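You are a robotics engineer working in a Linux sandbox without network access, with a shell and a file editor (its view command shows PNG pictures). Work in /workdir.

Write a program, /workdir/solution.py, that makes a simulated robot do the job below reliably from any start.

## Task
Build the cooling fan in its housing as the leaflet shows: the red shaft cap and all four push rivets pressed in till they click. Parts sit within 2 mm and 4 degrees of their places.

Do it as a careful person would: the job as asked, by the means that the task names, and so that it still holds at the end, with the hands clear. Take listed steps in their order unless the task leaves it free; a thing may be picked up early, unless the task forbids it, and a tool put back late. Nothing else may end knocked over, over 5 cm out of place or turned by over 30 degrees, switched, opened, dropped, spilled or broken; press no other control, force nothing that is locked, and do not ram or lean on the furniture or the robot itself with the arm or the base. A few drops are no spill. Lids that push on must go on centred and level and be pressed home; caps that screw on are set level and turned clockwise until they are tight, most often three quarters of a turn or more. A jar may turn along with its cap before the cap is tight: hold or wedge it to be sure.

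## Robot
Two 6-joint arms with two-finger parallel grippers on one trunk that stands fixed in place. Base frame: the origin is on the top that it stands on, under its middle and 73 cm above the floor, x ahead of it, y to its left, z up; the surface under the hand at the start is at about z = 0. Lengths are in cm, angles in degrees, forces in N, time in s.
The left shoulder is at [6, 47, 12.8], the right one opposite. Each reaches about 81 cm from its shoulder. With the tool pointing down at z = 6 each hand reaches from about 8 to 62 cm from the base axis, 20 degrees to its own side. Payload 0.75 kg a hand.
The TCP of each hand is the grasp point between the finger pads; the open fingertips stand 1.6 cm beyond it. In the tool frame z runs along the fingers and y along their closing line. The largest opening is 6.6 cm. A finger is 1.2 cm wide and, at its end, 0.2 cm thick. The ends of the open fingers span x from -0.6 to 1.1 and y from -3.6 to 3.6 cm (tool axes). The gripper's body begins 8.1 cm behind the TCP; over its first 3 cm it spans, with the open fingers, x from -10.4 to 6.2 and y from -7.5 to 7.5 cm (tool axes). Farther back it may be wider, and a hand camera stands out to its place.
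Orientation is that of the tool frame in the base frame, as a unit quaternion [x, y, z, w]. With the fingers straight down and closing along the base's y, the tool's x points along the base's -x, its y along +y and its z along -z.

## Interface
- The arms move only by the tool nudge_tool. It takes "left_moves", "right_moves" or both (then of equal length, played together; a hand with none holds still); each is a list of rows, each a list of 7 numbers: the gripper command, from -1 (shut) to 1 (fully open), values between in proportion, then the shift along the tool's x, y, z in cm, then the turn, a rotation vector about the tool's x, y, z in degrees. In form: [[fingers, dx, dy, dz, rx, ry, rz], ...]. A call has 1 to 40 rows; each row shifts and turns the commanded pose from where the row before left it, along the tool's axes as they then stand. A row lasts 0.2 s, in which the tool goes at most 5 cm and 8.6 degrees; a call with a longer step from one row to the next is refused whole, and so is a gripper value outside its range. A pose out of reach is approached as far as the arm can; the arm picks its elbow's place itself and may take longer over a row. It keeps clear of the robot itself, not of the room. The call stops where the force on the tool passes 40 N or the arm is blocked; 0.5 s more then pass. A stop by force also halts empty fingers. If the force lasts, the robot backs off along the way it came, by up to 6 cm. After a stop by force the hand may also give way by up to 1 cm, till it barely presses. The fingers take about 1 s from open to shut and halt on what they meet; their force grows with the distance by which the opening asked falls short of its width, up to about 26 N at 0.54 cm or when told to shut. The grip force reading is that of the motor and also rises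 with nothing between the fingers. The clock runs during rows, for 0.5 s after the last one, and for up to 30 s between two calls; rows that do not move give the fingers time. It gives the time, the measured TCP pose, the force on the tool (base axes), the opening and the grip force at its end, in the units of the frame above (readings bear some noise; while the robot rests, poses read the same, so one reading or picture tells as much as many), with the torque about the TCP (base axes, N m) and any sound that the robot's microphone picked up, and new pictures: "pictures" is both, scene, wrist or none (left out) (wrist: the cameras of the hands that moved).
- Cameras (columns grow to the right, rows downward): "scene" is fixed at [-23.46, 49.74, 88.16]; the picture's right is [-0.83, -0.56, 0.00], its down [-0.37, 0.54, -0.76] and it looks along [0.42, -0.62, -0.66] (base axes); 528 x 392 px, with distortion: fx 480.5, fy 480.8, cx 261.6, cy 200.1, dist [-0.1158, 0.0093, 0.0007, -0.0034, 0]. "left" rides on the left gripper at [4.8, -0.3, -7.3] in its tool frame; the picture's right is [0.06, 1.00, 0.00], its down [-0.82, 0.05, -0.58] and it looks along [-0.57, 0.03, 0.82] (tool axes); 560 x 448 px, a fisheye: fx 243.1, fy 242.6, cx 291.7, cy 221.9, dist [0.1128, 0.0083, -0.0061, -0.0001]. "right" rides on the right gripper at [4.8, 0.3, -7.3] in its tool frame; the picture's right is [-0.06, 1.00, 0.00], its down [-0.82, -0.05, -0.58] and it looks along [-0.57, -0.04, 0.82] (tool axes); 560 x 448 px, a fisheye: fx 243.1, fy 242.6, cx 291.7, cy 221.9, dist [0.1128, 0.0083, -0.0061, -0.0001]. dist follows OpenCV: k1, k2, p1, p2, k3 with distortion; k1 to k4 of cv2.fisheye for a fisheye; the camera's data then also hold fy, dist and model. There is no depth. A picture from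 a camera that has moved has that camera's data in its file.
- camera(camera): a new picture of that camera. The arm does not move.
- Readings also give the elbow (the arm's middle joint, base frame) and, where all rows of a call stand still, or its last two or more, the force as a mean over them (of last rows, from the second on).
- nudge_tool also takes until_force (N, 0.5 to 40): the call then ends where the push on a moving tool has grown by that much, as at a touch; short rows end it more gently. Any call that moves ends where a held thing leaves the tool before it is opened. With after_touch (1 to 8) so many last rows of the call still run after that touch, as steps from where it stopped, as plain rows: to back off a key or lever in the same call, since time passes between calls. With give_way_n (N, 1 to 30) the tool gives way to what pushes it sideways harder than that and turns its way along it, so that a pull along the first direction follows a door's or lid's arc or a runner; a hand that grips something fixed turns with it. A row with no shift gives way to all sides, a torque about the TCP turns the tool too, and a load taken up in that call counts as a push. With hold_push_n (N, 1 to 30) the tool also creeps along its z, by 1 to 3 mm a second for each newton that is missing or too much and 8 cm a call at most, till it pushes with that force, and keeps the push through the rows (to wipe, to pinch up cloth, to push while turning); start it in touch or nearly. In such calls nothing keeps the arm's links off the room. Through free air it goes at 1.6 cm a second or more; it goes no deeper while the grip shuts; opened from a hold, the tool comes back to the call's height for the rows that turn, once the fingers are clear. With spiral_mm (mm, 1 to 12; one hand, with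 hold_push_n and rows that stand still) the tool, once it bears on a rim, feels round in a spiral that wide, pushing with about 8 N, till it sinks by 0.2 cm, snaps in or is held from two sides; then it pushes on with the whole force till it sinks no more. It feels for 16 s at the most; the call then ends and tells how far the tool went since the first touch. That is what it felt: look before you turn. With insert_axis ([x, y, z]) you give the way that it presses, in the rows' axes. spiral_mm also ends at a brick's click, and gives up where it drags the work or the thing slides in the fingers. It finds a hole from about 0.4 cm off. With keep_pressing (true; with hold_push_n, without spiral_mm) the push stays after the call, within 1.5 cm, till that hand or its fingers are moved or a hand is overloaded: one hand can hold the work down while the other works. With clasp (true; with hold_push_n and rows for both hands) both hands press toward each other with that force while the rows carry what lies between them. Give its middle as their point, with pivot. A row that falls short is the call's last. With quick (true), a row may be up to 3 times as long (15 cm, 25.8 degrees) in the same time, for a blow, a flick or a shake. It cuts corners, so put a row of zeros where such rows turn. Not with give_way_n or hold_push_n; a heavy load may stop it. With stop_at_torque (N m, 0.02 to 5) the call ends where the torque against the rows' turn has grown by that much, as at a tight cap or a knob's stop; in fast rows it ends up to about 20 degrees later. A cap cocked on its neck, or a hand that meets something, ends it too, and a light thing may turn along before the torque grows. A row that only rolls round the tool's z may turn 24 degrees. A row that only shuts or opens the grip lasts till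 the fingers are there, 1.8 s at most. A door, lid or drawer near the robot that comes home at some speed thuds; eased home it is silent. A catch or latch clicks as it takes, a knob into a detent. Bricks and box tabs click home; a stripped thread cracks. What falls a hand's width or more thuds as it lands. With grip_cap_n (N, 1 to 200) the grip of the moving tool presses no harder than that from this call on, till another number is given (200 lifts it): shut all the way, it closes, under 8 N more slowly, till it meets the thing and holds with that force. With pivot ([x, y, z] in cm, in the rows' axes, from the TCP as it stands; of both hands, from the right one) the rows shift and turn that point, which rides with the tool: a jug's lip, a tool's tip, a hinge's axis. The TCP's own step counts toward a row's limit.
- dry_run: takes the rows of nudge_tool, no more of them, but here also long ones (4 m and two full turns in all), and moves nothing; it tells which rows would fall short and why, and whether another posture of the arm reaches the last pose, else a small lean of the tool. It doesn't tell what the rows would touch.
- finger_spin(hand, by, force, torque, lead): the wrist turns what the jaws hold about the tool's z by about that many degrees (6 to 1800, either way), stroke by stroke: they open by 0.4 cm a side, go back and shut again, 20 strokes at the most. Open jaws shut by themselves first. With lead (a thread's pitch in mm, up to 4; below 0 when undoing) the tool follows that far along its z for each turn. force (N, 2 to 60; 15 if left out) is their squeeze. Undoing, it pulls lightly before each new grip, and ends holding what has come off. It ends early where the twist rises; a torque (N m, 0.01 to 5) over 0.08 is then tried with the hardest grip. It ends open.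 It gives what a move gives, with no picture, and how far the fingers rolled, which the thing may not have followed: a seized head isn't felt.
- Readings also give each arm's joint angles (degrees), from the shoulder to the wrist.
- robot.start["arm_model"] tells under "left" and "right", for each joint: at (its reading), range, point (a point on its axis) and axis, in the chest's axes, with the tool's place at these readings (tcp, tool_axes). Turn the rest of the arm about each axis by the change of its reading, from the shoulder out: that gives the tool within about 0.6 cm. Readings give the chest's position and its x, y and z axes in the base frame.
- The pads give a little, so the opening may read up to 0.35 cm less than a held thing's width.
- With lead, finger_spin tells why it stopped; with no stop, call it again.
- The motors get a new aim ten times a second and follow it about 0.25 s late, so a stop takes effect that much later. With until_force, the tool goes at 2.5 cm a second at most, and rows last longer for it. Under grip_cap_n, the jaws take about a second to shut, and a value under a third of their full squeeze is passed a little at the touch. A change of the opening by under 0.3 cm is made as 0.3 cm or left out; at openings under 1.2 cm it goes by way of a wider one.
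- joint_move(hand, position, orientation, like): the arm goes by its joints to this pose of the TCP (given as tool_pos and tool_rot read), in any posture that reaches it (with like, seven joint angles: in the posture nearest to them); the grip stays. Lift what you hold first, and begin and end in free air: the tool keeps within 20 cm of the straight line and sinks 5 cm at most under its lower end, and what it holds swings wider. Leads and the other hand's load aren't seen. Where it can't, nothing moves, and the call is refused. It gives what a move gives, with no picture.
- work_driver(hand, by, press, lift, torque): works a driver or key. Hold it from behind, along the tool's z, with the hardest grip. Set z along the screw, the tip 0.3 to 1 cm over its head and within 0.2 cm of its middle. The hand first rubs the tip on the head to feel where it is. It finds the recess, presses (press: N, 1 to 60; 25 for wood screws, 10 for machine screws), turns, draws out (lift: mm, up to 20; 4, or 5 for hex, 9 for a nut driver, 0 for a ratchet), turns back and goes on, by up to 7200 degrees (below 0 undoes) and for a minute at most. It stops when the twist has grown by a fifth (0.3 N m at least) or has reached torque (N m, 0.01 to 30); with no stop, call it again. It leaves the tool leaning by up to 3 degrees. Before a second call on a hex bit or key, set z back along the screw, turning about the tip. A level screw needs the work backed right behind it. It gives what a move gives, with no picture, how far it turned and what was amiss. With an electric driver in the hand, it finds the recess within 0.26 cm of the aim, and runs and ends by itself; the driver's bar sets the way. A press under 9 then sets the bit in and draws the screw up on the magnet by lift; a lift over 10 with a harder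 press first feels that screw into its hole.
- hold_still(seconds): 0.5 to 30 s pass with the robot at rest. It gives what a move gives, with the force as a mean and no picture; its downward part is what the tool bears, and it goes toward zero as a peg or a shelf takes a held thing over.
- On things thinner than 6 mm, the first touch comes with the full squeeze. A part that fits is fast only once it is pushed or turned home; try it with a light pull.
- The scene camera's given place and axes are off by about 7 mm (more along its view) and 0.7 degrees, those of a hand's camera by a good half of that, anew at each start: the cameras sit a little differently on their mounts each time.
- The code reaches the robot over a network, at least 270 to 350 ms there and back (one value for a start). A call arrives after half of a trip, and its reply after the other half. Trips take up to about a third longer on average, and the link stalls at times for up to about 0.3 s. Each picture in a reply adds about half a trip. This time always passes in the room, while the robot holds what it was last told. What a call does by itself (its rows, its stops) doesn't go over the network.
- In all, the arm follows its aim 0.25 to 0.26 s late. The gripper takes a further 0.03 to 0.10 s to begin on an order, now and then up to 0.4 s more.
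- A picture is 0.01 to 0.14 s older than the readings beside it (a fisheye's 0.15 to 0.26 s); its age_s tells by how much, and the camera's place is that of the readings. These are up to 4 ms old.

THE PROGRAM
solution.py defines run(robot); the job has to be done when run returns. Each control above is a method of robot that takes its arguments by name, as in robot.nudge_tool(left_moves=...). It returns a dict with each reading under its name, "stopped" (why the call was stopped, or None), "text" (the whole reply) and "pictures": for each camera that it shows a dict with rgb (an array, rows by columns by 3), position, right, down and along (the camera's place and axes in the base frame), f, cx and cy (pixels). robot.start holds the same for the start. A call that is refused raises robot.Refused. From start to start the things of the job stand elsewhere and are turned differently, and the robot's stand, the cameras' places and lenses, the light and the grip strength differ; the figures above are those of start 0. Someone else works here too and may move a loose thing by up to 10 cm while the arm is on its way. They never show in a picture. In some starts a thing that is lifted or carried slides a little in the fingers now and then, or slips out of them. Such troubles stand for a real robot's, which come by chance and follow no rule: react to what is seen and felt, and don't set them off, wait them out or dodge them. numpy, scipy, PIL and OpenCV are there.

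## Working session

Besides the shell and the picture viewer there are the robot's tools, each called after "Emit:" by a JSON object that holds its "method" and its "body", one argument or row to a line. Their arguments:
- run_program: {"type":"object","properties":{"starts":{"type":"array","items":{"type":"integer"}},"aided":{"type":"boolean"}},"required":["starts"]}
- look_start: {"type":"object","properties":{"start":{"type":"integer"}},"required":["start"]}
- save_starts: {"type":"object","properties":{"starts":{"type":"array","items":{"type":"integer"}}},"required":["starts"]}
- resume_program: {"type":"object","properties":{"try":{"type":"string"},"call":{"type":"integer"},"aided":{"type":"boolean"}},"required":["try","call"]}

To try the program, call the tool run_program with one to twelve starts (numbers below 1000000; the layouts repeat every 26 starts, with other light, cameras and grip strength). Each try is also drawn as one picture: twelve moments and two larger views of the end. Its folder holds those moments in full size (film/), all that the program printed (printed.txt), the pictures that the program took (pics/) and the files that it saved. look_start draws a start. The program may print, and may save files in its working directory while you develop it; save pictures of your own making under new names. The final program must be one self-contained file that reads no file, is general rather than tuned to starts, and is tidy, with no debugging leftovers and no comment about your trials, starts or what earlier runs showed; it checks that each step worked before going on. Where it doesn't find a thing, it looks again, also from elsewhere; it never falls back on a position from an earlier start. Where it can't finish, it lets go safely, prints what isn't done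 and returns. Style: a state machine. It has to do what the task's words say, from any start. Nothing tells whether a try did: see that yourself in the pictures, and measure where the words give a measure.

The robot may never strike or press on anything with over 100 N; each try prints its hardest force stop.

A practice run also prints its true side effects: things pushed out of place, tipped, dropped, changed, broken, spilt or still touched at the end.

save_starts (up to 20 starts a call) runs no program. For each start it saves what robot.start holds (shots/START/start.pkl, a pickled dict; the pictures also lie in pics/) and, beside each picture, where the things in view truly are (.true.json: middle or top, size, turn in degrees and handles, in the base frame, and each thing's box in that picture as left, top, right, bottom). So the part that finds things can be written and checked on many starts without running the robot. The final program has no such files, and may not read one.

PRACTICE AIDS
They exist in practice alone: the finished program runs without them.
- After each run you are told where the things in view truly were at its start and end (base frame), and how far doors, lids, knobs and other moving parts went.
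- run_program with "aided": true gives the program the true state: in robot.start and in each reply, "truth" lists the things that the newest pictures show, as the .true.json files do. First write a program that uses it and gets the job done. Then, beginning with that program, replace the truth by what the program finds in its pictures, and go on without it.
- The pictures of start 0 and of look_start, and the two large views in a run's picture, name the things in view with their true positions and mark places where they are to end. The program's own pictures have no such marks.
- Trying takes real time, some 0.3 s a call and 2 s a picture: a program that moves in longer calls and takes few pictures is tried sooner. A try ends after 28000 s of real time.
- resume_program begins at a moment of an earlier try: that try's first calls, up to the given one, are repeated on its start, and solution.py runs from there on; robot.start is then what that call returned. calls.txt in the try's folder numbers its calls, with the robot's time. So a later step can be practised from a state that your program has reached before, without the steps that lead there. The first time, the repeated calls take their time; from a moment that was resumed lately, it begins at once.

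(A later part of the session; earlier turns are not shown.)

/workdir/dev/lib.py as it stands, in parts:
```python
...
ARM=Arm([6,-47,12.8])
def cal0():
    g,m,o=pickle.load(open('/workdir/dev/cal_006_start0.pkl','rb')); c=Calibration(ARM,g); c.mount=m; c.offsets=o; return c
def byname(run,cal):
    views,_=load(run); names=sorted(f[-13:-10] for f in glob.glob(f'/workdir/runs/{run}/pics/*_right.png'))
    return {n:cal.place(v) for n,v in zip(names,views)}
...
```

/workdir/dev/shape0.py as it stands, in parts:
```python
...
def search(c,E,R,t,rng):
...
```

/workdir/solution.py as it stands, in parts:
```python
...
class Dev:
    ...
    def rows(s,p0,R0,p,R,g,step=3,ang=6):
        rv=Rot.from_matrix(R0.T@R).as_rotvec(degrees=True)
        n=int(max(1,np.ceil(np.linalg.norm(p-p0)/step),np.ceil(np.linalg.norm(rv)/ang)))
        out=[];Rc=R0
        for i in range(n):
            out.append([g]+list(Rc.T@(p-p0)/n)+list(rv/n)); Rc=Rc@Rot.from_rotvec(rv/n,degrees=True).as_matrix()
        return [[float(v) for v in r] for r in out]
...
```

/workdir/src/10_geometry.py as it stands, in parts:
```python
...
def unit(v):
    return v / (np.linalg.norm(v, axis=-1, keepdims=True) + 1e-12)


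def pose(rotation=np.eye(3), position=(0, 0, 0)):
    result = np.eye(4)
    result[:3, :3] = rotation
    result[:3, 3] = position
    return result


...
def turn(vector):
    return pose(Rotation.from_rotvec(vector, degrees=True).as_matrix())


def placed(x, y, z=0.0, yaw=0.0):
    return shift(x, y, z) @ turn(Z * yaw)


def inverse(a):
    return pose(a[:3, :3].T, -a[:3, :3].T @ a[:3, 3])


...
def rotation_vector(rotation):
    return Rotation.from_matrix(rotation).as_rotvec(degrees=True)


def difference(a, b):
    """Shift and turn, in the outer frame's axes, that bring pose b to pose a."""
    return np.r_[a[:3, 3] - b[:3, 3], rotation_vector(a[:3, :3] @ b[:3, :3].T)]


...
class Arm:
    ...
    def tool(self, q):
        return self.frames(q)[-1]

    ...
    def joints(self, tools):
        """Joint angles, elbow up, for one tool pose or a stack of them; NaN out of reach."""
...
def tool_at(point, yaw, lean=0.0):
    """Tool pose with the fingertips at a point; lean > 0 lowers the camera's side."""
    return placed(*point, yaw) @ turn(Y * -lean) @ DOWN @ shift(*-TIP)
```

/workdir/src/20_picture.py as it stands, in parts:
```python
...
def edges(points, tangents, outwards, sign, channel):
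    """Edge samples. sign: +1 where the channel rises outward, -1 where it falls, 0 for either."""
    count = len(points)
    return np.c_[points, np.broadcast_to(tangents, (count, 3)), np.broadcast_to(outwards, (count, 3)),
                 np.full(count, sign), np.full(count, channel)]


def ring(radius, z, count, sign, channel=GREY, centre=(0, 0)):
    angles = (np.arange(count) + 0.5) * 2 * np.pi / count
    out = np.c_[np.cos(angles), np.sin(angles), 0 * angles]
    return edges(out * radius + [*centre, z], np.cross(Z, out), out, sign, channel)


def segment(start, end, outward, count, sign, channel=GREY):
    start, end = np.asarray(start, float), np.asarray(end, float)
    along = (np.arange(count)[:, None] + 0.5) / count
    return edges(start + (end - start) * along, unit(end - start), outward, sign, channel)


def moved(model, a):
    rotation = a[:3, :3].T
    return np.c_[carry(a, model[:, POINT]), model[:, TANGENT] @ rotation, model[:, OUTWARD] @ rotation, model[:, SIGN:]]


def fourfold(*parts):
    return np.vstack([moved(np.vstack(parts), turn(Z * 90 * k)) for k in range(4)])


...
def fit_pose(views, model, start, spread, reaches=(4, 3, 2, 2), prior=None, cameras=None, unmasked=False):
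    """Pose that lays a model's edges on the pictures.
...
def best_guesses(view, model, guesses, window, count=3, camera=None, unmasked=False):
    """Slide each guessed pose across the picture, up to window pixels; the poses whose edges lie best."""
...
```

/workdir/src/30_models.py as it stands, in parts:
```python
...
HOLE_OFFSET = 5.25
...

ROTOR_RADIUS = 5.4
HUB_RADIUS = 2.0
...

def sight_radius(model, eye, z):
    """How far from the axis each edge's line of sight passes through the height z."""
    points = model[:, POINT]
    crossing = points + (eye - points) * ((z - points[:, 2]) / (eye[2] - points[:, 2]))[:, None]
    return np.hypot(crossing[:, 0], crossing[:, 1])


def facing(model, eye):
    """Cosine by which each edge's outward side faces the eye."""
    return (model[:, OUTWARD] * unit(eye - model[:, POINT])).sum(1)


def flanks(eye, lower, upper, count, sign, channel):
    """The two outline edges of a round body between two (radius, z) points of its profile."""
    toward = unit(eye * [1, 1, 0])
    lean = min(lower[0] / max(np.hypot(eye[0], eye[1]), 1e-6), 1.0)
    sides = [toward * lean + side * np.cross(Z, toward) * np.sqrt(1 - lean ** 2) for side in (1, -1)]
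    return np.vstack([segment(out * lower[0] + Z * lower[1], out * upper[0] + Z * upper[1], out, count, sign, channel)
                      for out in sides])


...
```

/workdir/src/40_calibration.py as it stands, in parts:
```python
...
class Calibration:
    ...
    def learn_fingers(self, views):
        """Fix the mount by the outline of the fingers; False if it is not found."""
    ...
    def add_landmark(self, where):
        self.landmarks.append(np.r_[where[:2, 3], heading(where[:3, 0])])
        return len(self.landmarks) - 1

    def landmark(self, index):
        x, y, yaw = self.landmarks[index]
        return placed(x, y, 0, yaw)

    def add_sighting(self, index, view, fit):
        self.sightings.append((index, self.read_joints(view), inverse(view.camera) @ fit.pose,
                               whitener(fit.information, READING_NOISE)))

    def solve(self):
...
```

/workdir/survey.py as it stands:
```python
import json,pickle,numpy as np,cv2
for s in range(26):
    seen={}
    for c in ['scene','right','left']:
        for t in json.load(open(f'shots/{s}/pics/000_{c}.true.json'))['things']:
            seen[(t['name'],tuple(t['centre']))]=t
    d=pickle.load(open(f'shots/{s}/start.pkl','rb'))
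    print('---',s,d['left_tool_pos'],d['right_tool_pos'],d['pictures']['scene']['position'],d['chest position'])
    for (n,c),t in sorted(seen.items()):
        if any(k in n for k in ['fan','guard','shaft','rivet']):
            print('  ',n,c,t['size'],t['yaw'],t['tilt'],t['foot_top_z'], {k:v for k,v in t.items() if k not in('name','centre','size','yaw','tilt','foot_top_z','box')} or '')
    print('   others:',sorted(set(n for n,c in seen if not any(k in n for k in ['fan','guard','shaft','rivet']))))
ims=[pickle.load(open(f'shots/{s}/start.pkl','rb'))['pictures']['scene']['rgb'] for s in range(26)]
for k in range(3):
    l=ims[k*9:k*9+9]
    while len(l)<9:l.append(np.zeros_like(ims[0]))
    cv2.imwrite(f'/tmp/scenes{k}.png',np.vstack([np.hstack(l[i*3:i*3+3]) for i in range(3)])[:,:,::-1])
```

View /tmp/a.png

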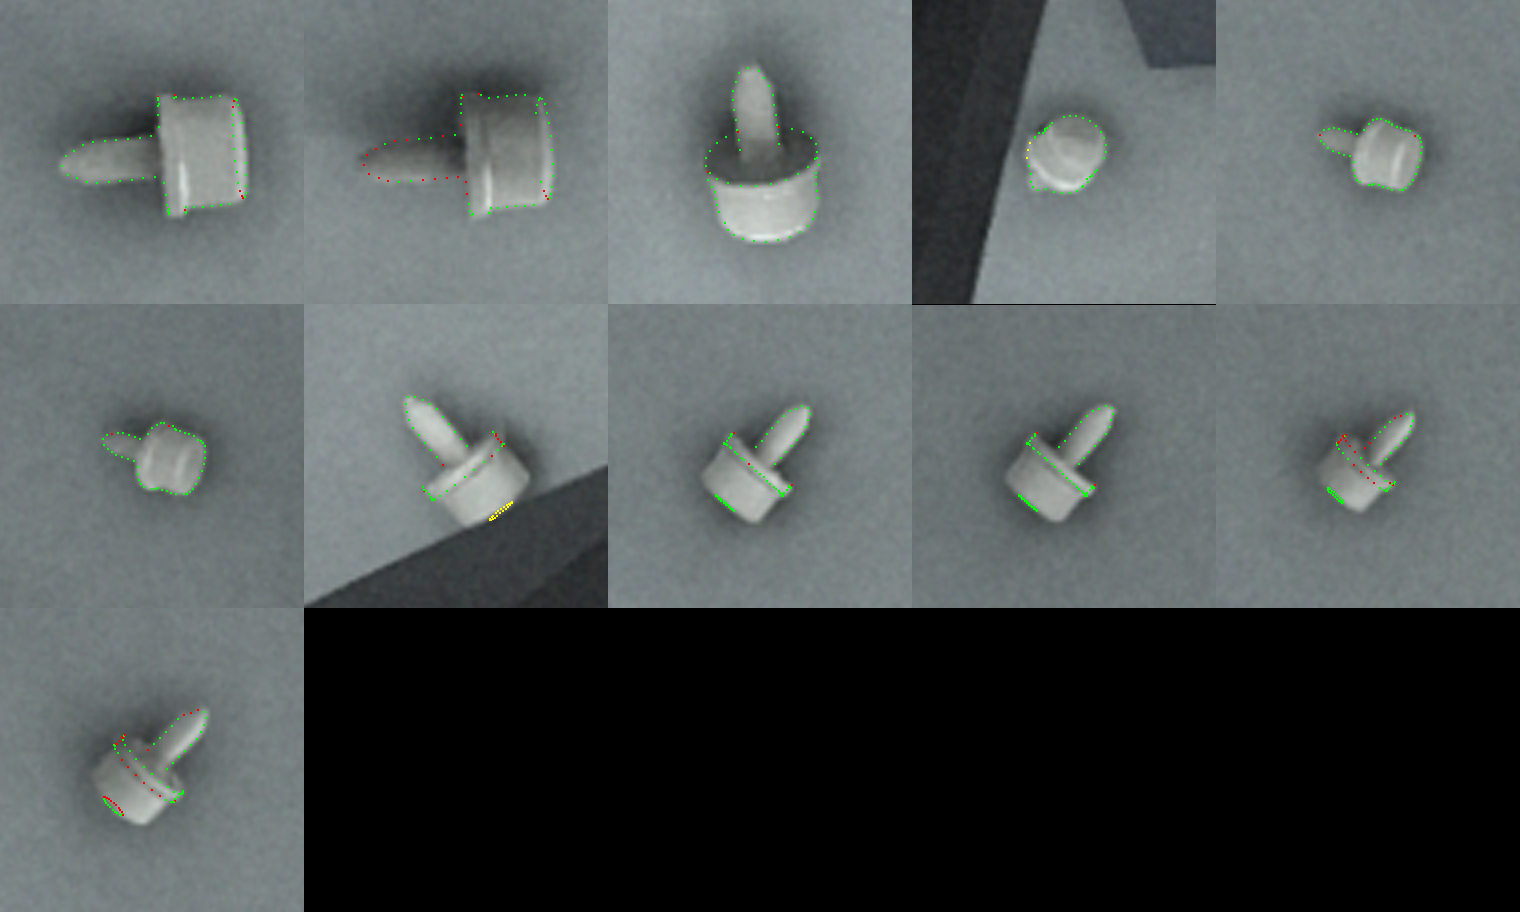

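```bash
cd /workdir && python - <<'EOF'
s=open('src/30_models.py').read()
a=s.index('ROTOR_RADIUS = 5.4'); b=s.index('def sight_radius')
s=s[:a]+'''ROTOR_RADIUS = 5.37
HUB_RADIUS = 2.1
HUB_TOP = 2.4
BLADE_TOP = 1.47
BLADES = 7

GUARD_RADIUS = 5.7
GUARD_TOP = 1.4
EAR_TOP = 0.4
KNOB_RADIUS = 1.7
KNOB_TOP = 2.55

CAP_RADIUS = 0.8
CAP_TOP = 1.1

FLANGE_RADIUS = 0.66
FLANGE_TOP = 0.17
HEAD_RADIUS = 0.61
HEAD_TOP = 0.9
SHANK_RADIUS = 0.225
SHANK_LENGTH = 1.18


'''+s[b:]
s=s.replace('''def facing(model, eye):''','''def screened(model, eye, cylinders, beyond=0.0):
    """Whose line of sight meets one of the (radius, low, high) cylinders; with beyond = 1, also behind the edge."""
    points = model[:, POINT]
    ray = eye - points
    nearest = -(points[:, :2] * ray[:, :2]).sum(1) / ((ray[:, :2] ** 2).sum(1) + 1e-9)
    hit = np.zeros(len(model), bool)
    for radius, low, high in cylinders:
        ends = np.sort((np.array([low + 0.02, high - 0.02]) - points[:, 2:]) / (ray[:, 2:] + 1e-9), axis=1)
        first, last = np.maximum(ends[:, 0], -beyond), np.minimum(ends[:, 1], 1)
        closest = points[:, :2] + ray[:, :2] * np.clip(nearest, first, last)[:, None]
        hit |= (first < last) & (np.linalg.norm(closest, axis=1) < radius - 0.02)
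    return hit


def facing(model, eye):''')
s=s.replace('''def flanks(eye,''','''def rim(radius, z, count, up, sign, channel):
    """The ring at the upper (up = 1) or lower (up = -1) end of a cylinder."""
    model = ring(radius, z, count, sign, channel)
    model[:, OUTWARD] = unit(model[:, OUTWARD] + up * Z)
    return model


def flanks(eye,''')
s+='''

def blade_edge(radius, angle, z, side):
    """An edge of a blade: its tip (side 0), or the edge that leads (1) or trails (-1)."""
    out = np.c_[np.cos(np.radians(angle)), np.sin(np.radians(angle)), 0 * angle]
    points = out * np.reshape(radius, (-1, 1)) + Z * np.reshape(z, (-1, 1))
    return edges(points, unit(np.gradient(points, axis=0)), side * np.cross(Z, out) if side else out, 1, GREY)


def blade_outlines():
    across, inward = np.linspace(0.08, 0.92, 9), np.linspace(0.06, 0.5, 4)
    radius, sweep = ROTOR_RADIUS - 3.37 * inward, -16.8 * inward + 5.4 * inward ** 2
    blade = np.vstack([blade_edge(ROTOR_RADIUS, -39.2 * across, BLADE_TOP - 1.12 * across - 0.16 * across ** 2, 0),
                       blade_edge(radius, sweep, BLADE_TOP, 1), blade_edge(radius, sweep - 39.2, 0.19, -1)])
    return np.vstack([moved(blade, turn(Z * 360 * k / BLADES)) for k in range(BLADES)])


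BLADE_EDGES = blade_outlines()
HUB_EDGES = np.vstack([ring(HUB_RADIUS, HUB_TOP, 40, 0), ring(0.41, HUB_TOP, 20, 1)])


def rotor_edges(view, eye):
    return np.vstack([HUB_EDGES, BLADE_EDGES[~screened(BLADE_EDGES, eye, [(HUB_RADIUS + 0.1, 0, HUB_TOP)])]])


def ear_outlines():
    shoulder = [7.42, 0.93, EAR_TOP]
    half = np.vstack([segment([6.0, 0.66, EAR_TOP], shoulder, Y, 5, -1, BLUE),
                      segment(shoulder, [8.35, 0, EAR_TOP], unit(X + Y), 4, -1, BLUE)])
    ear = moved(np.vstack([half, moved(half, pose(np.diag([1, -1, 1])))]), turn(Z * 45))
    return fourfold(ear, ring(0.26, EAR_TOP, 8, 1, centre=(HOLE_OFFSET, HOLE_OFFSET)))


EAR_EDGES = ear_outlines()
GUARD_RIM = ring(GUARD_RADIUS, GUARD_TOP, 64, -1, BLUE)
SPOKE = np.vstack([segment([2.4, 0.13 * side, GUARD_TOP], [5.3, 0.13 * side, GUARD_TOP], Y * side, 4, -1)
                   for side in (1, -1)])
GRILLE_EDGES = np.vstack([fourfold(SPOKE, moved(SPOKE, turn(Z * 45))), ring(5.43, GUARD_TOP, 32, 1, BLUE),
                          ring(KNOB_RADIUS, KNOB_TOP, 28, -1)])


def guard_edges(view, eye):
    return np.vstack([EAR_EDGES[~screened(EAR_EDGES, eye, [(GUARD_RADIUS + 0.1, 0, GUARD_TOP)])],
                      GUARD_RIM[facing(GUARD_RIM, eye) < 0.1],
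                      GRILLE_EDGES[~screened(GRILLE_EDGES, eye, [(KNOB_RADIUS, GUARD_TOP, KNOB_TOP)])]])


CAP_RIMS = np.vstack([rim(CAP_RADIUS - 0.01, 0.02, 32, -1, -1, RED), rim(CAP_RADIUS - 0.03, CAP_TOP - 0.03, 32, 1, -1, RED)])


def cap_edges(view, eye):
    outline = CAP_RIMS[~screened(CAP_RIMS, eye, [(CAP_RADIUS - 0.02, 0.02, CAP_TOP - 0.03)], 1)]
    return np.vstack([outline, flanks(eye, (CAP_RADIUS, 0.1), (CAP_RADIUS, CAP_TOP - 0.1), 4, -1, RED)])


RIVET_BODY = [(FLANGE_RADIUS, 0, FLANGE_TOP), (HEAD_RADIUS - 0.03, 0, HEAD_TOP - 0.04), (SHANK_RADIUS, -0.87, 0)]
FLANGE_UNDERSIDE = rim(FLANGE_RADIUS, 0, 24, -1, 0, CREAM)
HEAD_RIMS = np.vstack([rim(FLANGE_RADIUS, FLANGE_TOP, 24, 1, -1, CREAM),
                       rim(HEAD_RADIUS - 0.03, HEAD_TOP - 0.04, 24, 1, -1, CREAM)])


def rivet_edges(view, eye):
    sides = np.vstack([flanks(eye, (HEAD_RADIUS, FLANGE_TOP + 0.05), (HEAD_RADIUS, HEAD_TOP - 0.1), 5, -1, CREAM),
                       flanks(eye, (SHANK_RADIUS, -0.87), (SHANK_RADIUS, -0.05), 6, -1, CREAM),
                       flanks(eye, (0.08, -SHANK_LENGTH), (SHANK_RADIUS, -0.87), 3, -1, CREAM)])
    return np.vstack([FLANGE_UNDERSIDE[~screened(FLANGE_UNDERSIDE, eye, RIVET_BODY, eye[2] > -1.5)],
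                      HEAD_RIMS[~screened(HEAD_RIMS, eye, RIVET_BODY, 1)], sides[~screened(sides, eye, RIVET_BODY)]])


def lying(x, y, yaw):
    """Pose of a rivet on its side, with its head toward yaw."""
    return placed(x, y, FLANGE_RADIUS - 0.01, yaw) @ turn(Y * 90)
'''
open('src/30_models.py','w').write(s)
EOF
cat > /tmp/t3.py <<'EOF'
exec(open('/workdir/dev/lib.py').read())
cal=cal0(); V=byname('005_start0',cal); W=byname('004_start0',cal)
things=[(housing_edges,placed(29.41,-3.18,0,82.1),[V[k] for k in('033','035','038','040','042','045','048','051','053')]+[W['016'],W['018']]),
 (rotor_edges,placed(36.96,-19.81,0,-142.7),[V[k] for k in('020','022','024','027','029')]+[W['024'],W['022']]),
 (guard_edges,placed(31.43,-41.69,0,-52.45),[V[k] for k in('003','006','008','010','013','016')]+[W['028'],W['030']])]
for m,w,vs in things:
    i=cal.add_landmark(w)
    for v in vs:
        f=fit_pose([v],m,best_guesses(v,m,[w],8,1)[0],[1,1,1,3,3,3]); print(m.__name__,f.matched,round(f.share,2),difference(f.pose,w),np.sqrt(np.diag(np.linalg.inv(f.information))))
        cal.add_sighting(i,v,f)
print(cal.offsets); cal.learn_fingers([V['003'],V['006']]); r=cal.solve(); print(cal.offsets,difference(cal.mount,cal.given_mount))
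for i,j,seen,wt in cal.sightings: print(i,difference(cal.tool(j)@cal.mount@seen,cal.landmark(i)))
EOF
python /tmp/t3.py
```

```text
housing_edges 185 0.86 [-0.   -0.01 -0.01 -0.01 -0.14 -0.03] [0.01 0.01 0.01 0.12 0.16 0.08]
housing_edges 183 0.88 [-0.02  0.   -0.   -0.   -0.18  0.01] [0.01 0.01 0.01 0.09 0.12 0.09]
housing_edges 198 0.85 [ 0.04 -0.03 -0.02 -0.01 -0.17 -0.01] [0.01 0.01 0.01 0.08 0.11 0.11]
housing_edges 224 0.91 [ 0.05 -0.    0.02  0.02 -0.07  0.  ] [0.01 0.01 0.01 0.07 0.1  0.11]
housing_edges 176 0.85 [ 0.02 -0.01 -0.01 -0.12 -0.13  0.01] [0.01 0.01 0.01 0.11 0.15 0.09]
housing_edges 180 0.84 [ 0.02  0.   -0.01  0.01 -0.19 -0.05] [0.01 0.01 0.01 0.14 0.13 0.09]
housing_edges 192 0.83 [-0.01  0.01 -0.01 -0.03 -0.14 -0.07] [0.   0.   0.01 0.14 0.11 0.08]
housing_edges 183 0.88 [ 0.03  0.02 -0.   -0.08 -0.2   0.08] [0.01 0.01 0.01 0.13 0.15 0.09]
housing_edges 184 0.92 [-0.01 -0.01 -0.    0.04 -0.21  0.  ] [0.01 0.02 0.02 0.11 0.11 0.1 ]
housing_edges 223 0.94 [-0.    0.    0.02 -0.12 -0.03  0.07] [0.01 0.01 0.01 0.16 0.2  0.09]
housing_edges 211 0.9 [ 0.    0.01 -0.03 -0.02 -0.1  -0.03] [0.01 0.01 0.01 0.13 0.17 0.08]
rotor_edges 143 0.9 [-0.    0.01 -0.01  0.25 -0.45  0.01] [0.01 0.01 0.01 0.19 0.16 0.12]
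rotor_edges 135 0.84 [ 0.02 -0.01 -0.03  0.13 -0.39 -0.05] [0.01 0.01 0.01 0.17 0.14 0.14]
rotor_edges 138 0.81 [-0.02 -0.07  0.    0.27 -0.49  0.07] [0.02 0.01 0.02 0.16 0.16 0.18]
rotor_edges 138 0.87 [ 0.01 -0.02 -0.01  0.17 -0.17  0.  ] [0.01 0.01 0.01 0.18 0.2  0.12]
rotor_edges 145 0.89 [ 0.01 -0.01 -0.01 -0.08 -0.59 -0.16] [0.01 0.01 0.01 0.18 0.17 0.11]
rotor_edges 161 0.9 [-0.03 -0.02 -0.04  0.05 -0.36  0.02] [0.01 0.01 0.02 0.24 0.23 0.12]
rotor_edges 162 0.91 [-0.01 -0.01 -0.01 -0.08 -0.23 -0.  ] [0.01 0.01 0.03 0.31 0.31 0.14]
guard_edges 213 0.89 [-0.   -0.01  0.08 -0.09 -0.39 -0.03] [0.01 0.   0.01 0.16 0.14 0.05]
guard_edges 183 0.78 [-0.   -0.01  0.1  -0.11 -0.32 -0.01] [0.01 0.   0.01 0.14 0.13 0.06]
guard_edges 174 0.73 [-0.01 -0.06  0.12  0.08 -0.21 -0.02] [0.01 0.01 0.01 0.11 0.12 0.07]
guard_edges 174 0.76 [ 0.   -0.02  0.15 -0.16  0.21  0.08] [0.01 0.01 0.01 0.12 0.12 0.1 ]
guard_edges 220 0.92 [-0.03 -0.    0.13  0.13  0.22  0.09] [0.   0.   0.01 0.14 0.14 0.05]
guard_edges 216 0.92 [-0.01  0.01  0.11  0.11 -0.46 -0.01] [0.   0.   0.01 0.14 0.14 0.05]
guard_edges 278 0.96 [-0.05  0.03  0.12  0.11 -0.63  0.02] [0.01 0.01 0.02 0.22 0.23 0.06]
guard_edges 252 0.95 [-0.02  0.02  0.1  -0.07 -0.55 -0.02] [0.01 0.   0.01 0.18 0.17 0.05]
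[-0.   -0.41  0.57  0.2   0.18  3.06]
[ 0.   -0.83  0.88  0.27  0.14  2.85] [ 0.09 -0.16 -0.09 -0.13 -0.26  0.35]
0 [-0.01  0.    0.01 -0.09  0.01 -0.03]
0 [-0.01  0.03  0.03 -0.08 -0.01  0.01]
0 [ 0.06  0.    0.02 -0.08  0.01  0.  ]
0 [-0.    0.02  0.06 -0.13 -0.03 -0.  ]
0 [-0.03 -0.03  0.01 -0.25 -0.08  0.01]
0 [ 0.06  0.03  0.01  0.01  0.05 -0.05]
0 [ 0.11  0.01  0.01  0.16  0.14 -0.08]
0 [-0.05 -0.09  0.02 -0.18 -0.38  0.09]
0 [-0.01 -0.03 -0.04 -0.05 -0.05 -0.  ]
0 [-0.04 -0.01  0.04 -0.2   0.12  0.08]
0 [-0.02  0.01  0.   -0.11  0.05 -0.02]
1 [ 0.01  0.04 -0.03  0.22 -0.28  0.01]
1 [ 0.07  0.04 -0.04  0.11 -0.22 -0.05]
1 [ 0.04 -0.02  0.    0.26 -0.3   0.09]
1 [-0.06 -0.03 -0.04  0.02 -0.17  0.  ]
1 [ 0.11 -0.   -0.03  0.09 -0.37 -0.16]
1 [-0.04  0.   -0.07  0.02 -0.19  0.03]
1 [-0.04  0.01 -0.05 -0.11 -0.06  0.02]
2 [ 0.03 -0.01 -0.04 -0.03 -0.23 -0.06]
2 [ 0.07 -0.01 -0.02 -0.04 -0.16 -0.03]
2 [ 0.12 -0.06 -0.    0.18 -0.04 -0.02]
2 [ 0.05  0.07  0.06 -0.32  0.34  0.06]
2 [-0.1   0.    0.01 -0.02  0.27  0.07]
2 [-0.15 -0.05 -0.01 -0.11 -0.62 -0.03]
2 [-0.06  0.04 -0.01  0.17 -0.47  0.02]
2 [-0.    0.02 -0.03 -0.02 -0.39 -0.04]
```

```bash
cd /workdir && df -h . | tail -1 && sed -i 's/^GUARD_TOP = 1.4/GUARD_TOP = 1.55/; s/^EAR_TOP = 0.4/EAR_TOP = 0.55/; s/^KNOB_TOP = 2.55/KNOB_TOP = 2.7/' src/30_models.py && cat > dev/recorder.py <<'EOF'


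# ---- development only ----
import pickle, time, traceback, sys, os
np.set_printoptions(precision=2, suppress=True, linewidth=200)
_OUT = []
def say(*a):
    with open('out.txt', 'a') as f:
        print(*a, file=f)
class Recorder:
    def __init__(s, robot):
        s._r = robot; s.Refused = robot.Refused; s.start = robot.start; s.log = [('start', None, s._slim(robot.start))]; s.truth = {}
        s._note(robot.start)
    def _note(s, o):
        if o.get('truth'): s.truth = o['truth']
    def _slim(s, o):
        o = dict(o); o['pictures'] = {k: {a: b for a, b in p.items() if a != 'rgb'} for k, p in o.get('pictures', {}).items()}
        return o
    def __getattr__(s, name):
        f = getattr(s._r, name)
        def call(**k):
            try: o = f(**k)
            except s.Refused as e:
                s.log.append((name, k, {'refused': str(e)})); say('REFUSED', name, e); raise
            s.log.append((name, k, s._slim(o))); s._note(o)
            return o
        return call
    def save(s):
        pickle.dump(s.log, open('log.pkl', 'wb'))
def recorded(body):
    def run(robot):
        r = Recorder(robot)
        try: body(r)
        except Exception:
            say(traceback.format_exc()); print('EXCEPTION', traceback.format_exc()[-300:])
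        finally: r.save()
    return run
EOF
cat > build.py <<'EOF'
import glob,sys
s=''.join(open(f).read() for f in sorted(glob.glob('/workdir/src/*.py')))
for f in sys.argv[1:]: s+=open(f'/workdir/dev/{f}.py').read()
compile(s,'solution.py','exec'); open('/workdir/solution.py','w').write(s); print(len(s.split('\n')),'lines')
EOF
cat > dev/exp1.py <<'EOF'
def body(r):
    arm=Arm([6,-47,12.8]); S={'o':r.start}
    def rd(): o=S['o']; return pose(Rotation.from_quat(o['right_tool_rot']).as_matrix(),o['right_tool_pos'])
    def jm(T):
        S['o']=r.joint_move(hand='right',position=list(T[:3,3]),orientation=list(Rotation.from_matrix(T[:3,:3]).as_quat())); S['aim']=arm.joints(T); note('jm')
    def note(tag):
        r.log[-1][2]['aim']=S['aim']; r.log[-1][2]['tag']=tag; o=S['o']
        say(tag,len(r.log)-1,'lag',S['aim']-arm.joints(rd()),'p',rd()[:3,3],'F',o['right_ft_force'],o['right_ft_torque'],o['stopped'],[l for l in o['text'].split('\n') if not l.startswith(('left','right','chest','t:'))] if tag[0]!='m' else '')
    def go(q,tag='m',g=-1,pad=1,**k):
        a=S['aim']; d=difference(arm.tool(q),arm.tool(a)); n=int(max(1,np.linalg.norm(d[:3])/2.5+1,np.abs(q-a).max()/4+1)); rows=[]; c=arm.tool(a)
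        for i in range(n):
            t=arm.tool(a+(q-a)*(i+1)/n); s=inverse(c)@t; c=t; rows.append([g,*map(float,s[:3,3]),*map(float,rotation_vector(s[:3,:3]))])
        rows+=[[g,0,0,0,0,0,0]]*pad
        for i in range(0,len(rows),40): S['o']=r.nudge_tool(right_moves=rows[i:i+40],pictures='none',**k)
        S['aim']=q; note(tag)
    if r.start['left_tool_pos'][1]<30: r.joint_move(hand='left',position=[35,40,26],orientation=[0,1,0,0])
    jm(tool_at([30,-30,20],20))
    rng=np.random.default_rng(1)
    for p,yaw,lean in [([30,-25,14],40,0),([38,0,14],50,0),([25,-30,12],-40,0),([20,-20,12],100,0),([34,-10,14],50,45),([34,-10,14],170,-40),([34,-10,14],-60,-40),([36,-8,14],0,30),([27,-38,12],0,45),([22,-12,14],60,-15),([42,2,14],50,22)]:
        q=arm.joints(tool_at(p,yaw,lean)); go(q,'mfar')
        for s in (1,-1): go(q+s*np.array([1.5,2.2,-2.2,1.5,1.5,2])*(1 if s>0 else .3),'mpm')
    for k in range(16):
        go(S['aim']+rng.normal(0,1,6)*[.4,.9,.8,.3,.3,.4],'msmall')
    go(arm.joints(tool_at([30,-25,14],40)),'mfar')
    # pressing on the bare table
    P=[t for t in r.start['truth'] if t['foot_top_z'][0]<.5 and 'leaflet' not in t['name']]
    spot=np.array([22.,-31.5]) 
    if S.get('press',True) and min(np.hypot(*(np.array(t['centre'][:2])-spot))-max(t['size'][:2])*.6 for t in P)>2:
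        for z in [4,2,1,.5,0,-.5,-1,-1.5,-2,-2.5,-3,-3.5,-4,-2,0,4]: go(arm.joints(tool_at([*spot,z],40)),'mpress%.1f'%z,pad=2)
        go(arm.joints(tool_at([*spot,-4],40)),'until6',pad=0,until_force=6)
        S['o']=r.nudge_tool(right_moves=[[-1,0,0,0,0,0,0]]*3,pictures='none'); note('still')
        S['o']=r.nudge_tool(right_moves=[[-1,0,0,-3,0,0,0]],pictures='none'); note('up3')
        jm(tool_at([*spot,4],40)); go(arm.joints(tool_at([*spot,1],40)),'m')
        S['o']=r.nudge_tool(right_moves=[[-1,0,0,0,0,0,0]]*20,pictures='none',hold_push_n=20); note('hold20')
        S['o']=r.nudge_tool(right_moves=[[-1,0,0,0,0,0,0]]*3,pictures='none'); note('still')
        S['o']=r.nudge_tool(right_moves=[[-1,0,0,-3,0,0,0]],pictures='none'); note('up3')
        jm(tool_at([*spot,8],40))
run=recorded(body)
EOF
python build.py recorder exp1; python survey.py 2>/dev/null | grep -E "^---|guard" | grep -A1 -E "^--- (1|4|6|7|8) " | cut -c1-110
```

```text
/dev/vda        252G  1.7G   80G   3% /
715 lines
--- 1 [39.59, 47.12, 25.62] [34.49, -41.21, 26.33] [-21.58  49.04  97.07] [-0.02, 0.0, 12.8]
   finger guard (37.0, -42.3, 1.4) [11.8, 11.8, 2.7] 120.0 0 [0.0, 2.7] 
--
--- 4 [39.69, 46.89, 28.75] [29.46, -37.56, 29.37] [-21.6   55.46  90.85] [-0.0, 0.0, 12.8]
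   finger guard (31.7, -38.3, 1.4) [11.8, 11.8, 2.7] -125.0 0 [0.0, 2.7] 
--
--- 6 [28.77, 0.64, 21.91] [32.82, -34.74, 24.83] [ -8.25 -26.59  97.55] [-0.01, 0.01, 12.78]
   finger guard (27.7, -45.0, 1.4) [11.8, 11.8, 2.7] 154.0 0 [0.0, 2.7] 
--- 7 [39.46, 46.89, 20.22] [27.06, -32.0, 35.02] [-13.25  62.6   88.44] [-0.01, -0.0, 12.8]
   finger guard (30.1, -39.8, 1.4) [11.8, 11.8, 2.7] 169.0 0 [0.0, 2.7] 
--- 8 [39.47, 47.11, 20.21] [30.43, -36.68, 33.71] [-26.95  59.64  77.11] [-0.01, -0.02, 12.82]
   finger guard (27.4, -38.0, 1.4) [11.8, 11.8, 2.7] -101.0 0 [0.0, 2.7] 
```

```bash
cd /workdir && sed -i 's/(\[27,-38,12\],0,45)/([36,-34,12],20,45)/' dev/exp1.py && python build.py recorder exp1
```

```text
715 lines
```

Emit:
{"method": "run_program", "body": {
  "starts": [0,1],
  "aided": true
}}

```text
start 0: the program ran to its end; ended at 6 s after 4 calls; force stops 0; side effects: none; picture: runs/008_start0/film.png
truly, at the start (base frame, cm): fan housing middle [29.7, -3.3, 2.1], turned 82.0 degrees; fan rotor middle [37.2, -20.0, 1.2], turned -90.0 degrees; finger guard middle [31.7, -41.8, 1.4], turned -52.0 degrees; shaft cap middle [10.5, -9.7, 0.6], turned 146.0 degrees; push rivet middle [24.3, -21.1, 0.7], turned -47.0 degrees; push rivet middle [19.6, 4.3, 0.7], turned -92.0 degrees; push rivet middle [39.9, -8.2, 0.7], turned -178.0 degrees; push rivet middle [14.9, -23.2, 0.7], turned -159.0 degrees; pink parts pad middle [30.0, 55.5, 0.6], turned -90.0 degrees; power board leaflet middle [57.4, 35.0, 13.3], turned -90.0 degrees; control card middle [36.5, 17.9, 3.2], turned 180.0 degrees; cartridge fuse middle [28.5, 17.8, 1.7], turned -90.0 degrees; cartridge fuse middle [22.5, 17.8, 1.7], turned -90.0 degrees; grey parts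 pad middle [30.0, 14.5, 1.1], turned -90.0 degrees; finned rectifier middle [37.0, 11.3, 3.0], turned 0.0 degrees; cooling fan leaflet middle [56.9, -22.8, 13.3], turned -91.0 degrees
truly, at the end (base frame, cm): fan housing middle [29.7, -3.3, 2.1], turned 82.0 degrees; fan rotor middle [37.2, -20.0, 1.2], turned -90.0 degrees; finger guard middle [31.7, -41.8, 1.4], turned -52.0 degrees; shaft cap middle [10.5, -9.7, 0.6], turned 146.0 degrees; push rivet middle [24.3, -21.1, 0.7], turned -47.0 degrees; push rivet middle [19.6, 4.3, 0.7], turned -92.0 degrees; push rivet middle [39.9, -8.2, 0.7], turned -178.0 degrees; push rivet middle [14.9, -23.2, 0.7], turned -159.0 degrees; pink parts pad middle [30.0, 55.5, 0.6], turned -90.0 degrees; power board leaflet middle [57.4, 35.0, 13.3], turned -90.0 degrees; rivet rack middle [19.0, -9.0, 0.8], turned -90.0 degrees; cooling fan leaflet middle [56.9, -22.8, 13.3], turned -91.0 degrees; control card middle [36.5, 17.9, 3.2], turned 180.0 degrees; cartridge fuse middle [28.5, 17.8, 1.7], turned -90.0 degrees; board transformer middle [29.0, 11.2, 2.9], turned 0.0 degrees; cartridge fuse middle [22.5, 17.8, 1.7], turned -90.0 degrees
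  r = _umath_linalg.det(a, signature=signature)
EXCEPTION ~~^^^^^^^^^^^^^^^^^^^^^^^^
    raise LinAlgError("SVD did not converge")
numpy.linalg.LinAlgError: SVD did not converge

start 1: the program ran to its end; ended at 6 s after 4 calls; force stops 0; side effects: none; picture: runs/008_start1/film.png
truly, at the start (base frame, cm): fan housing middle [36.0, -10.5, 2.1], turned -90.0 degrees; fan rotor middle [38.8, -25.9, 1.2], turned -76.0 degrees; finger guard middle [37.0, -42.3, 1.4], turned 120.0 degrees; shaft cap middle [10.3, -18.9, 0.6], turned -50.0 degrees; push rivet middle [15.5, -20.0, 0.7], turned 73.0 degrees; push rivet middle [45.2, -1.1, 0.7], turned 149.0 degrees; push rivet middle [35.7, -1.2, 0.7], turned -90.0 degrees; push rivet middle [27.8, -12.8, 0.7], turned -54.0 degrees; pink parts pad middle [35.0, 50.5, 0.6], turned -90.0 degrees; cooling fan leaflet middle [60.2, -33.9, 13.3], turned -86.0 degrees; power board leaflet middle [62.4, 30.0, 13.3], turned -90.0 degrees; rivet rack middle [24.0, -14.0, 0.8], turned -90.0 degrees; contact tip rack middle [26.0, 75.5, 0.6], turned -90.0 degrees; control card middle [41.5, 12.9, 3.2], turned 180.0 degrees; cartridge fuse middle [33.5, 12.8, 1.7], turned -90.0 degrees; cartridge fuse middle [27.5, 12.8, 1.7], turned -90.0 degrees
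truly, at the end (base frame, cm): fan housing middle [36.0, -10.5, 2.1], turned -90.0 degrees; fan rotor middle [38.8, -25.9, 1.2], turned -76.0 degrees; finger guard middle [37.0, -42.3, 1.4], turned 120.0 degrees; shaft cap middle [10.3, -18.9, 0.6], turned -50.0 degrees; push rivet middle [15.5, -20.0, 0.7], turned 73.0 degrees; push rivet middle [45.2, -1.1, 0.7], turned 149.0 degrees; push rivet middle [35.7, -1.2, 0.7], turned -90.0 degrees; push rivet middle [27.8, -12.8, 0.7], turned -54.0 degrees; rivet rack middle [24.0, -14.0, 0.8], turned -90.0 degrees; pink parts pad middle [35.0, 50.5, 0.6], turned -90.0 degrees; cooling fan leaflet middle [60.2, -33.9, 13.3], turned -86.0 degrees; power board leaflet middle [62.4, 30.0, 13.3], turned -90.0 degrees; board transformer middle [34.0, 6.2, 2.9], turned 0.0 degrees; terminal block middle [27.0, 6.2, 2.0], turned -90.0 degrees; finned rectifier middle [42.0, 6.3, 3.0], turned 0.0 degrees; grey parts pad middle [35.0, 9.5, 1.1], turned -90.0 degrees
  r = _umath_linalg.det(a, signature=signature)
EXCEPTION ~~^^^^^^^^^^^^^^^^^^^^^^^^
    raise LinAlgError("SVD did not converge")
numpy.linalg.LinAlgError: SVD did not converge
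```

```bash
cd /workdir && sed -i 's/(\[38,0,14\],50,0)/([36,-4,11],50,0)/; s/(\[42,2,14\],50,22)/([42,2,12],50,25)/; s/(\[34,-10,14\],-60,-40)/([32,-12,14],-60,-40)/' dev/exp1.py && python build.py recorder exp1 && python - <<'EOF'
exec(open('/workdir/dev/lib.py').read())
import re
for p,yaw,lean in eval(re.search(r'lean in (\[.*\]):',open('/workdir/dev/exp1.py').read())[1]): print(p,yaw,lean,ARM.joints(tool_at(p,yaw,lean)))
EOF
```

```text
715 lines
[30, -25, 14] 40 0 [ 42.49  -4.13 108.69  -0.    75.44   2.49]
[36, -4, 11] 50 0 [55.07 36.71 54.54 -0.   88.75  5.07]
[25, -30, 12] -40 0 [ 41.14 -16.68 125.45  -0.    71.24  81.14]
[20, -20, 12] 100 0 [ 62.94  -7.06 115.92   0.    71.14 -37.06]
[34, -10, 14] 50 45 [ 54.27  -2.67 119.52  -9.56  18.47  12.1 ]
[34, -10, 14] 170 -40 [ 70.35  15.    94.2  -42.65  69.29 -84.47]
[32, -12, 14] -60 -40 [34.55 11.91 98.69 42.51 71.5  79.72]
[36, -8, 14] 0 30 [ 63.48  16.76  86.59 -29.49  65.34  73.33]
[36, -34, 12] 20 45 [ 26.35 -27.38 146.73 -16.04  16.44  19.92]
[22, -12, 14] 60 -15 [64.71 17.49 81.75  1.22 95.71  4.67]
[42, 2, 12] 50 25 [54.32 34.82 59.56 -2.09 60.7   4.95]
```

Emit:
{"method": "run_program", "body": {
  "starts": [0,1],
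  "aided": true
}}

```text
start 0: the program ran to its end; ended at 151 s after 77 calls; force stops 5, the hardest at 54 N; side effects: none; picture: runs/009_start0/film.png
truly, at the start (base frame, cm): fan housing middle [29.7, -3.3, 2.1], turned 82.0 degrees; fan rotor middle [37.2, -20.0, 1.2], turned -90.0 degrees; finger guard middle [31.7, -41.8, 1.4], turned -52.0 degrees; shaft cap middle [10.5, -9.7, 0.6], turned 146.0 degrees; push rivet middle [24.3, -21.1, 0.7], turned -47.0 degrees; push rivet middle [19.6, 4.3, 0.7], turned -92.0 degrees; push rivet middle [39.9, -8.2, 0.7], turned -178.0 degrees; push rivet middle [14.9, -23.2, 0.7], turned -159.0 degrees; pink parts pad middle [30.0, 55.5, 0.6], turned -90.0 degrees; power board leaflet middle [57.4, 35.0, 13.3], turned -90.0 degrees; control card middle [36.5, 17.9, 3.2], turned 180.0 degrees; cartridge fuse middle [28.5, 17.8, 1.7], turned -90.0 degrees; cartridge fuse middle [22.5, 17.8, 1.7], turned -90.0 degrees; grey parts pad middle [30.0, 14.5, 1.1], turned -90.0 degrees; finned rectifier middle [37.0, 11.3, 3.0], turned 0.0 degrees; cooling fan leaflet middle [56.9, -22.8, 13.3], turned -91.0 degrees
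truly, at the end (base frame, cm): fan housing middle [29.7, -3.3, 2.1], turned 82.0 degrees; fan rotor middle [37.2, -20.0, 1.2], turned -90.0 degrees; finger guard middle [31.7, -41.8, 1.4], turned -52.0 degrees; shaft cap middle [10.5, -9.7, 0.6], turned 146.0 degrees; push rivet middle [24.3, -21.1, 0.7], turned -47.0 degrees; push rivet middle [19.6, 4.3, 0.7], turned -92.0 degrees; push rivet middle [39.9, -8.2, 0.7], turned -178.0 degrees; push rivet middle [14.9, -23.2, 0.7], turned -159.0 degrees; pink parts pad middle [30.0, 55.5, 0.6], turned -90.0 degrees; power board leaflet middle [57.4, 35.0, 13.3], turned -90.0 degrees; rivet rack middle [19.0, -9.0, 0.8], turned -90.0 degrees; control card middle [36.5, 17.9, 3.2], turned 180.0 degrees; cooling fan leaflet middle [56.9, -22.8, 13.3], turned -91.0 degrees; cartridge fuse middle [28.5, 17.8, 1.7], turned -90.0 degrees; cartridge fuse middle [22.5, 17.8, 1.7], turned -90.0 degrees; grey parts pad middle [30.0, 14.5, 1.1], turned -90.0 degrees

start 1: the program ran to its end; ended at 145 s after 77 calls; force stops 5, the hardest at 53 N; side effects: none; picture: runs/009_start1/film.png
truly, at the start (base frame, cm): fan housing middle [36.0, -10.5, 2.1], turned -90.0 degrees; fan rotor middle [38.8, -25.9, 1.2], turned -76.0 degrees; finger guard middle [37.0, -42.3, 1.4], turned 120.0 degrees; shaft cap middle [10.3, -18.9, 0.6], turned -50.0 degrees; push rivet middle [15.5, -20.0, 0.7], turned 73.0 degrees; push rivet middle [45.2, -1.1, 0.7], turned 149.0 degrees; push rivet middle [35.7, -1.2, 0.7], turned -90.0 degrees; push rivet middle [27.8, -12.8, 0.7], turned -54.0 degrees; pink parts pad middle [35.0, 50.5, 0.6], turned -90.0 degrees; cooling fan leaflet middle [60.2, -33.9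, 13.3], turned -86.0 degrees; power board leaflet middle [62.4, 30.0, 13.3], turned -90.0 degrees; rivet rack middle [24.0, -14.0, 0.8], turned -90.0 degrees; contact tip rack middle [26.0, 75.5, 0.6], turned -90.0 degrees; control card middle [41.5, 12.9, 3.2], turned 180.0 degrees; cartridge fuse middle [33.5, 12.8, 1.7], turned -90.0 degrees; cartridge fuse middle [27.5, 12.8, 1.7], turned -90.0 degrees
truly, at the end (base frame, cm): fan housing middle [36.0, -10.5, 2.1], turned -90.0 degrees; fan rotor middle [38.8, -25.9, 1.2], turned -76.0 degrees; finger guard middle [37.0, -42.3, 1.4], turned 120.0 degrees; shaft cap middle [10.3, -18.9, 0.6], turned -50.0 degrees; push rivet middle [15.5, -20.0, 0.7], turned 73.0 degrees; push rivet middle [45.2, -1.1, 0.7], turned 149.0 degrees; push rivet middle [35.7, -1.2, 0.7], turned -90.0 degrees; push rivet middle [27.8, -12.8, 0.7], turned -54.0 degrees; rivet rack middle [24.0, -14.0, 0.8], turned -90.0 degrees; pink parts pad middle [35.0, 50.5, 0.6], turned -90.0 degrees; power board leaflet middle [62.4, 30.0, 13.3], turned -90.0 degrees; cooling fan leaflet middle [60.2, -33.9, 13.3], turned -86.0 degrees; terminal block middle [27.0, 6.2, 2.0], turned -90.0 degrees; board transformer middle [34.0, 6.2, 2.9], turned 0.0 degrees; contact tip rack middle [26.0, 75.5, 0.6], turned -90.0 degrees; control card middle [41.5, 12.9, 3.2], turned 180.0 degrees
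```

```bash
cd /workdir && cut -c1-330 runs/009_start0/out.txt | grep -v -E "^msmall|^mpm"; 
```

```text
jm 1 lag [ 0.3  -0.16  0.05  0.11 -0.19  0.33] p [ 30.38 -30.07  21.55] F [0.7, -0.2, 2.6] [-0.07, 0.04, 0.08] None []
mfar 2 lag [ 0.25 -0.2   0.01  0.19 -0.26 -0.53] p [ 30.32 -25.01  15.5 ] F [0.2, -0.6, 1.9] [-0.04, 0.06, -0.11] None 
mfar 5 lag [ 0.21 -0.59 -0.93  0.12  0.12  0.1 ] p [36.21 -4.15 11.59] F [-6.8, -7.9, -2.6] [0.07, -0.04, 0.06] None 
mfar 8 lag [-0.39 -0.85 -0.08  0.04 -0.09  0.34] p [ 25.08 -30.12  13.19] F [3.8, 3.9, 0.7] [-0.05, 0.05, 0.04] None 
mfar 11 lag [ 0.27 -0.12 -0.99  0.14  0.14 -0.29] p [ 19.9  -20.2   13.06] F [-1.3, -3.9, -1.6] [0.07, 0.0, -0.07] None 
mfar 14 lag [-0.32 -0.16 -0.14 -0.77 -0.52  0.92] p [ 33.04 -10.68  14.99] F [-1.1, 1.3, 2.6] [-0.09, 0.07, -0.06] None 
mfar 17 lag [ 0.38 -0.09 -1.35 -0.47  0.5  -0.24] p [ 32.69 -10.34  14.15] F [-2.9, -5.9, -0.1] [0.15, 0.1, -0.07] None 
mfar 21 lag [-0.4  -1.33 -0.41  0.62  0.23  0.45] p [ 32.39 -13.12  13.74] F [3.6, 3.3, -1.4] [-0.05, -0.04, 0.09] None 
mfar 24 lag [ 0.35 -0.29 -1.02 -0.55 -0.27 -0.06] p [35.33 -8.6  14.61] F [-2.4, -5.9, -1.0] [-0.05, 0.07, -0.09] None 
mfar 27 lag [-0.26 -0.75  0.22 -0.77 -0.79  0.57] p [ 34.99 -34.22  12.89] F [3.0, 2.8, 1.0] [-0.05, 0.1, -0.07] None 
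mfar 30 lag [ 0.34 -0.12 -1.28  0.05  0.25 -0.15] p [ 22.38 -11.9   14.83] F [-2.5, -5.8, -1.8] [0.04, -0.05, -0.07] None 
mfar 33 lag [-0.16 -0.51 -1.02 -0.16 -0.43  0.39] p [41.27  1.4  12.31] F [-5.6, -7.7, -0.3] [-0.08, 0.04, 0.0] None 
mfar 52 lag [-0.13 -1.23 -0.04  0.03  0.15  0.25] p [ 30.25 -24.7   14.88] F [4.4, 5.0, 0.2] [0.04, -0.07, -0.01] None 
mpress4.0 53 lag [ 0.63 -0.73  0.11 -0.13 -0.21  0.84] p [ 22.31 -31.52   5.37] F [3.6, 2.7, -0.8] [-0.07, 0.05, 0.08] None 
mpress2.0 54 lag [ 0.54  0.15 -0.13 -0.06 -0.13  0.71] p [ 22.29 -31.52   3.62] F [0.6, 0.5, 2.9] [-0.07, 0.07, 0.04] None 
mpress1.0 55 lag [ 0.48  0.04  0.03 -0.06 -0.18  0.65] p [ 22.33 -31.45   2.64] F [1.7, 0.1, 1.2] [-0.1, 0.04, 0.08] None 
mpress0.5 56 lag [ 0.44 -0.2   0.08 -0.06  0.02  0.62] p [ 22.36 -31.4    2.06] F [2.0, 0.0, 1.8] [-0.08, 0.03, 0.07] None 
mpress0.0 57 lag [ 0.44 -0.06  0.06 -0.07 -0.11  0.62] p [ 22.34 -31.42   1.61] F [1.0, -1.6, 7.6] [-0.07, 0.07, 0.02] None 
mpress-0.5 58 lag [ 0.4   0.91  0.34 -0.   -1.25  0.53] p [ 22.34 -31.42   1.59] F [-4.7, -5.7, 31.3] [-0.2, 0.2, 0.04] None 
mpress-1.0 59 lag [ 0.23  1.88  0.73  0.15 -2.66  0.36] p [ 22.32 -31.4    1.61] F [-0.3, -0.2, 1.6] [0.08, -0.07, 0.06] stopped in row 2 (right hand): the force on the tool passed its limit at 54 N (the readings are from after the stop); the commanded pose is now the measured one 
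mpress-1.5 60 lag [ 0.28  2.86  1.04  0.09 -4.05  0.46] p [ 22.29 -31.43   1.6 ] F [-6.7, -5.4, 21.1] [-0.09, 0.04, 0.06] None 
mpress-2.0 61 lag [ 0.28  3.89  1.36  0.09 -5.4   0.46] p [ 22.29 -31.43   1.61] F [1.1, 0.0, 2.3] [0.04, -0.02, 0.03] stopped in row 3 (right hand): the force on the tool passed its limit at 43 N (the readings are from after the stop); the commanded pose is now the measured one 
mpress-2.5 62 lag [ 0.28  4.91  1.64  0.09 -6.69  0.46] p [ 22.29 -31.43   1.6 ] F [-6.9, -6.8, 22.0] [-0.07, 0.07, 0.05] None 
mpress-3.0 63 lag [ 0.28  5.99  1.91  0.09 -8.04  0.46] p [ 22.29 -31.43   1.61] F [0.9, -0.6, 3.6] [0.04, -0.01, 0.07] stopped in row 3 (right hand): the force on the tool passed its limit at 43 N (the readings are from after the stop); the commanded pose is now the measured one 
mpress-3.5 64 lag [ 0.28  7.05  2.15  0.09 -9.35  0.46] p [ 22.29 -31.43   1.6 ] F [-8.3, -5.0, 21.8] [-0.11, 0.08, 0.06] None 
mpress-4.0 65 lag [  0.28   8.17   2.38   0.09 -10.7    0.46] p [ 22.29 -31.43   1.61] F [0.5, -0.4, 2.0] [0.03, -0.01, 0.02] stopped in row 3 (right hand): the force on the tool passed its limit at 42 N (the readings are from after the stop); the commanded pose is now the measured one 
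mpress-2.0 66 lag [  0.3    7.     2.46   0.01 -10.59   0.53] p [ 21.95 -31.74   3.25] F [0.2, 1.3, -3.7] [0.08, -0.04, 0.04] None 
mpress0.0 67 lag [  0.31   6.03   3.14   0.01 -10.3    0.54] p [ 22.02 -31.68   5.22] F [0.4, 0.1, -3.8] [0.04, -0.03, 0.04] None 
mpress4.0 68 lag [ 0.26  4.45  3.91  0.01 -9.48  0.49] p [ 21.99 -31.68   9.1 ] F [0.5, -0.7, -3.7] [0.1, -0.03, 0.04] None 
until6 69 lag [  0.32   8.58   2.67   0.05 -10.89   0.53] p [ 22.46 -31.28   1.88] F [1.5, 0.6, 2.2] [-0.07, 0.05, 0.01] None ['stops so far: 4, the hardest at 54 N']
still 70 lag [  0.31   8.58   2.62   0.05 -10.84   0.51] p [ 22.44 -31.29   1.86] F [0.3, -0.1, 2.8] [-0.09, 0.07, 0.05] None ['stops so far: 4, the hardest at 54 N']
up3 71 lag [  0.31  12.76   4.29   0.07 -18.07   0.5 ] p [ 21.99 -31.73   4.15] F [-0.1, -0.6, -3.0] [0.0, -0.02, 0.05] None ['stops so far: 4, the hardest at 54 N']
jm 72 lag [ 0.22 -0.89 -1.    0.22  0.31  0.22] p [ 21.85 -31.88   4.85] F [0.6, -0.4, -3.3] [0.02, -0.03, 0.02] None ['stops so far: 4, the hardest at 54 N']
m 73 lag [ 0.22  0.06 -0.09  0.02 -0.23  0.08] p [ 22.2  -31.46   2.6 ] F [0.5, 0.4, 2.8] [-0.07, 0.01, 0.01] None 
hold20 74 lag [ 0.23 -1.74 -0.83 -0.07  2.46  0.15] p [ 22.24 -31.4    1.62] F [0.0, -0.9, 1.9] [0.07, -0.11, 0.03] stopped in row 5 (right hand): the force on the tool passed its limit at 51 N (the readings are from after the stop); the commanded pose is now the measured one ['stops so far: 5, the hardest at 54 N', 'stopped in 
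still 75 lag [ 0.21 -1.78 -0.78  0.02  2.3   0.08] p [ 22.23 -31.43   1.62] F [-2.6, -2.6, 3.8] [0.05, -0.01, 0.03] None ['stops so far: 5, the hardest at 54 N']
up3 76 lag [ 0.19  2.72  1.15  0.   -4.99  0.07] p [ 21.93 -31.7    4.13] F [0.3, -0.5, -1.8] [0.04, 0.0, 0.02] None ['stops so far: 5, the hardest at 54 N']
jm 77 lag [ 0.18 -0.9  -0.96  0.09  0.07  0.01] p [ 21.87 -31.79   8.82] F [0.1, -0.8, -2.9] [0.04, 0.03, 0.04] None ['stops so far: 5, the hardest at 54 N']
```

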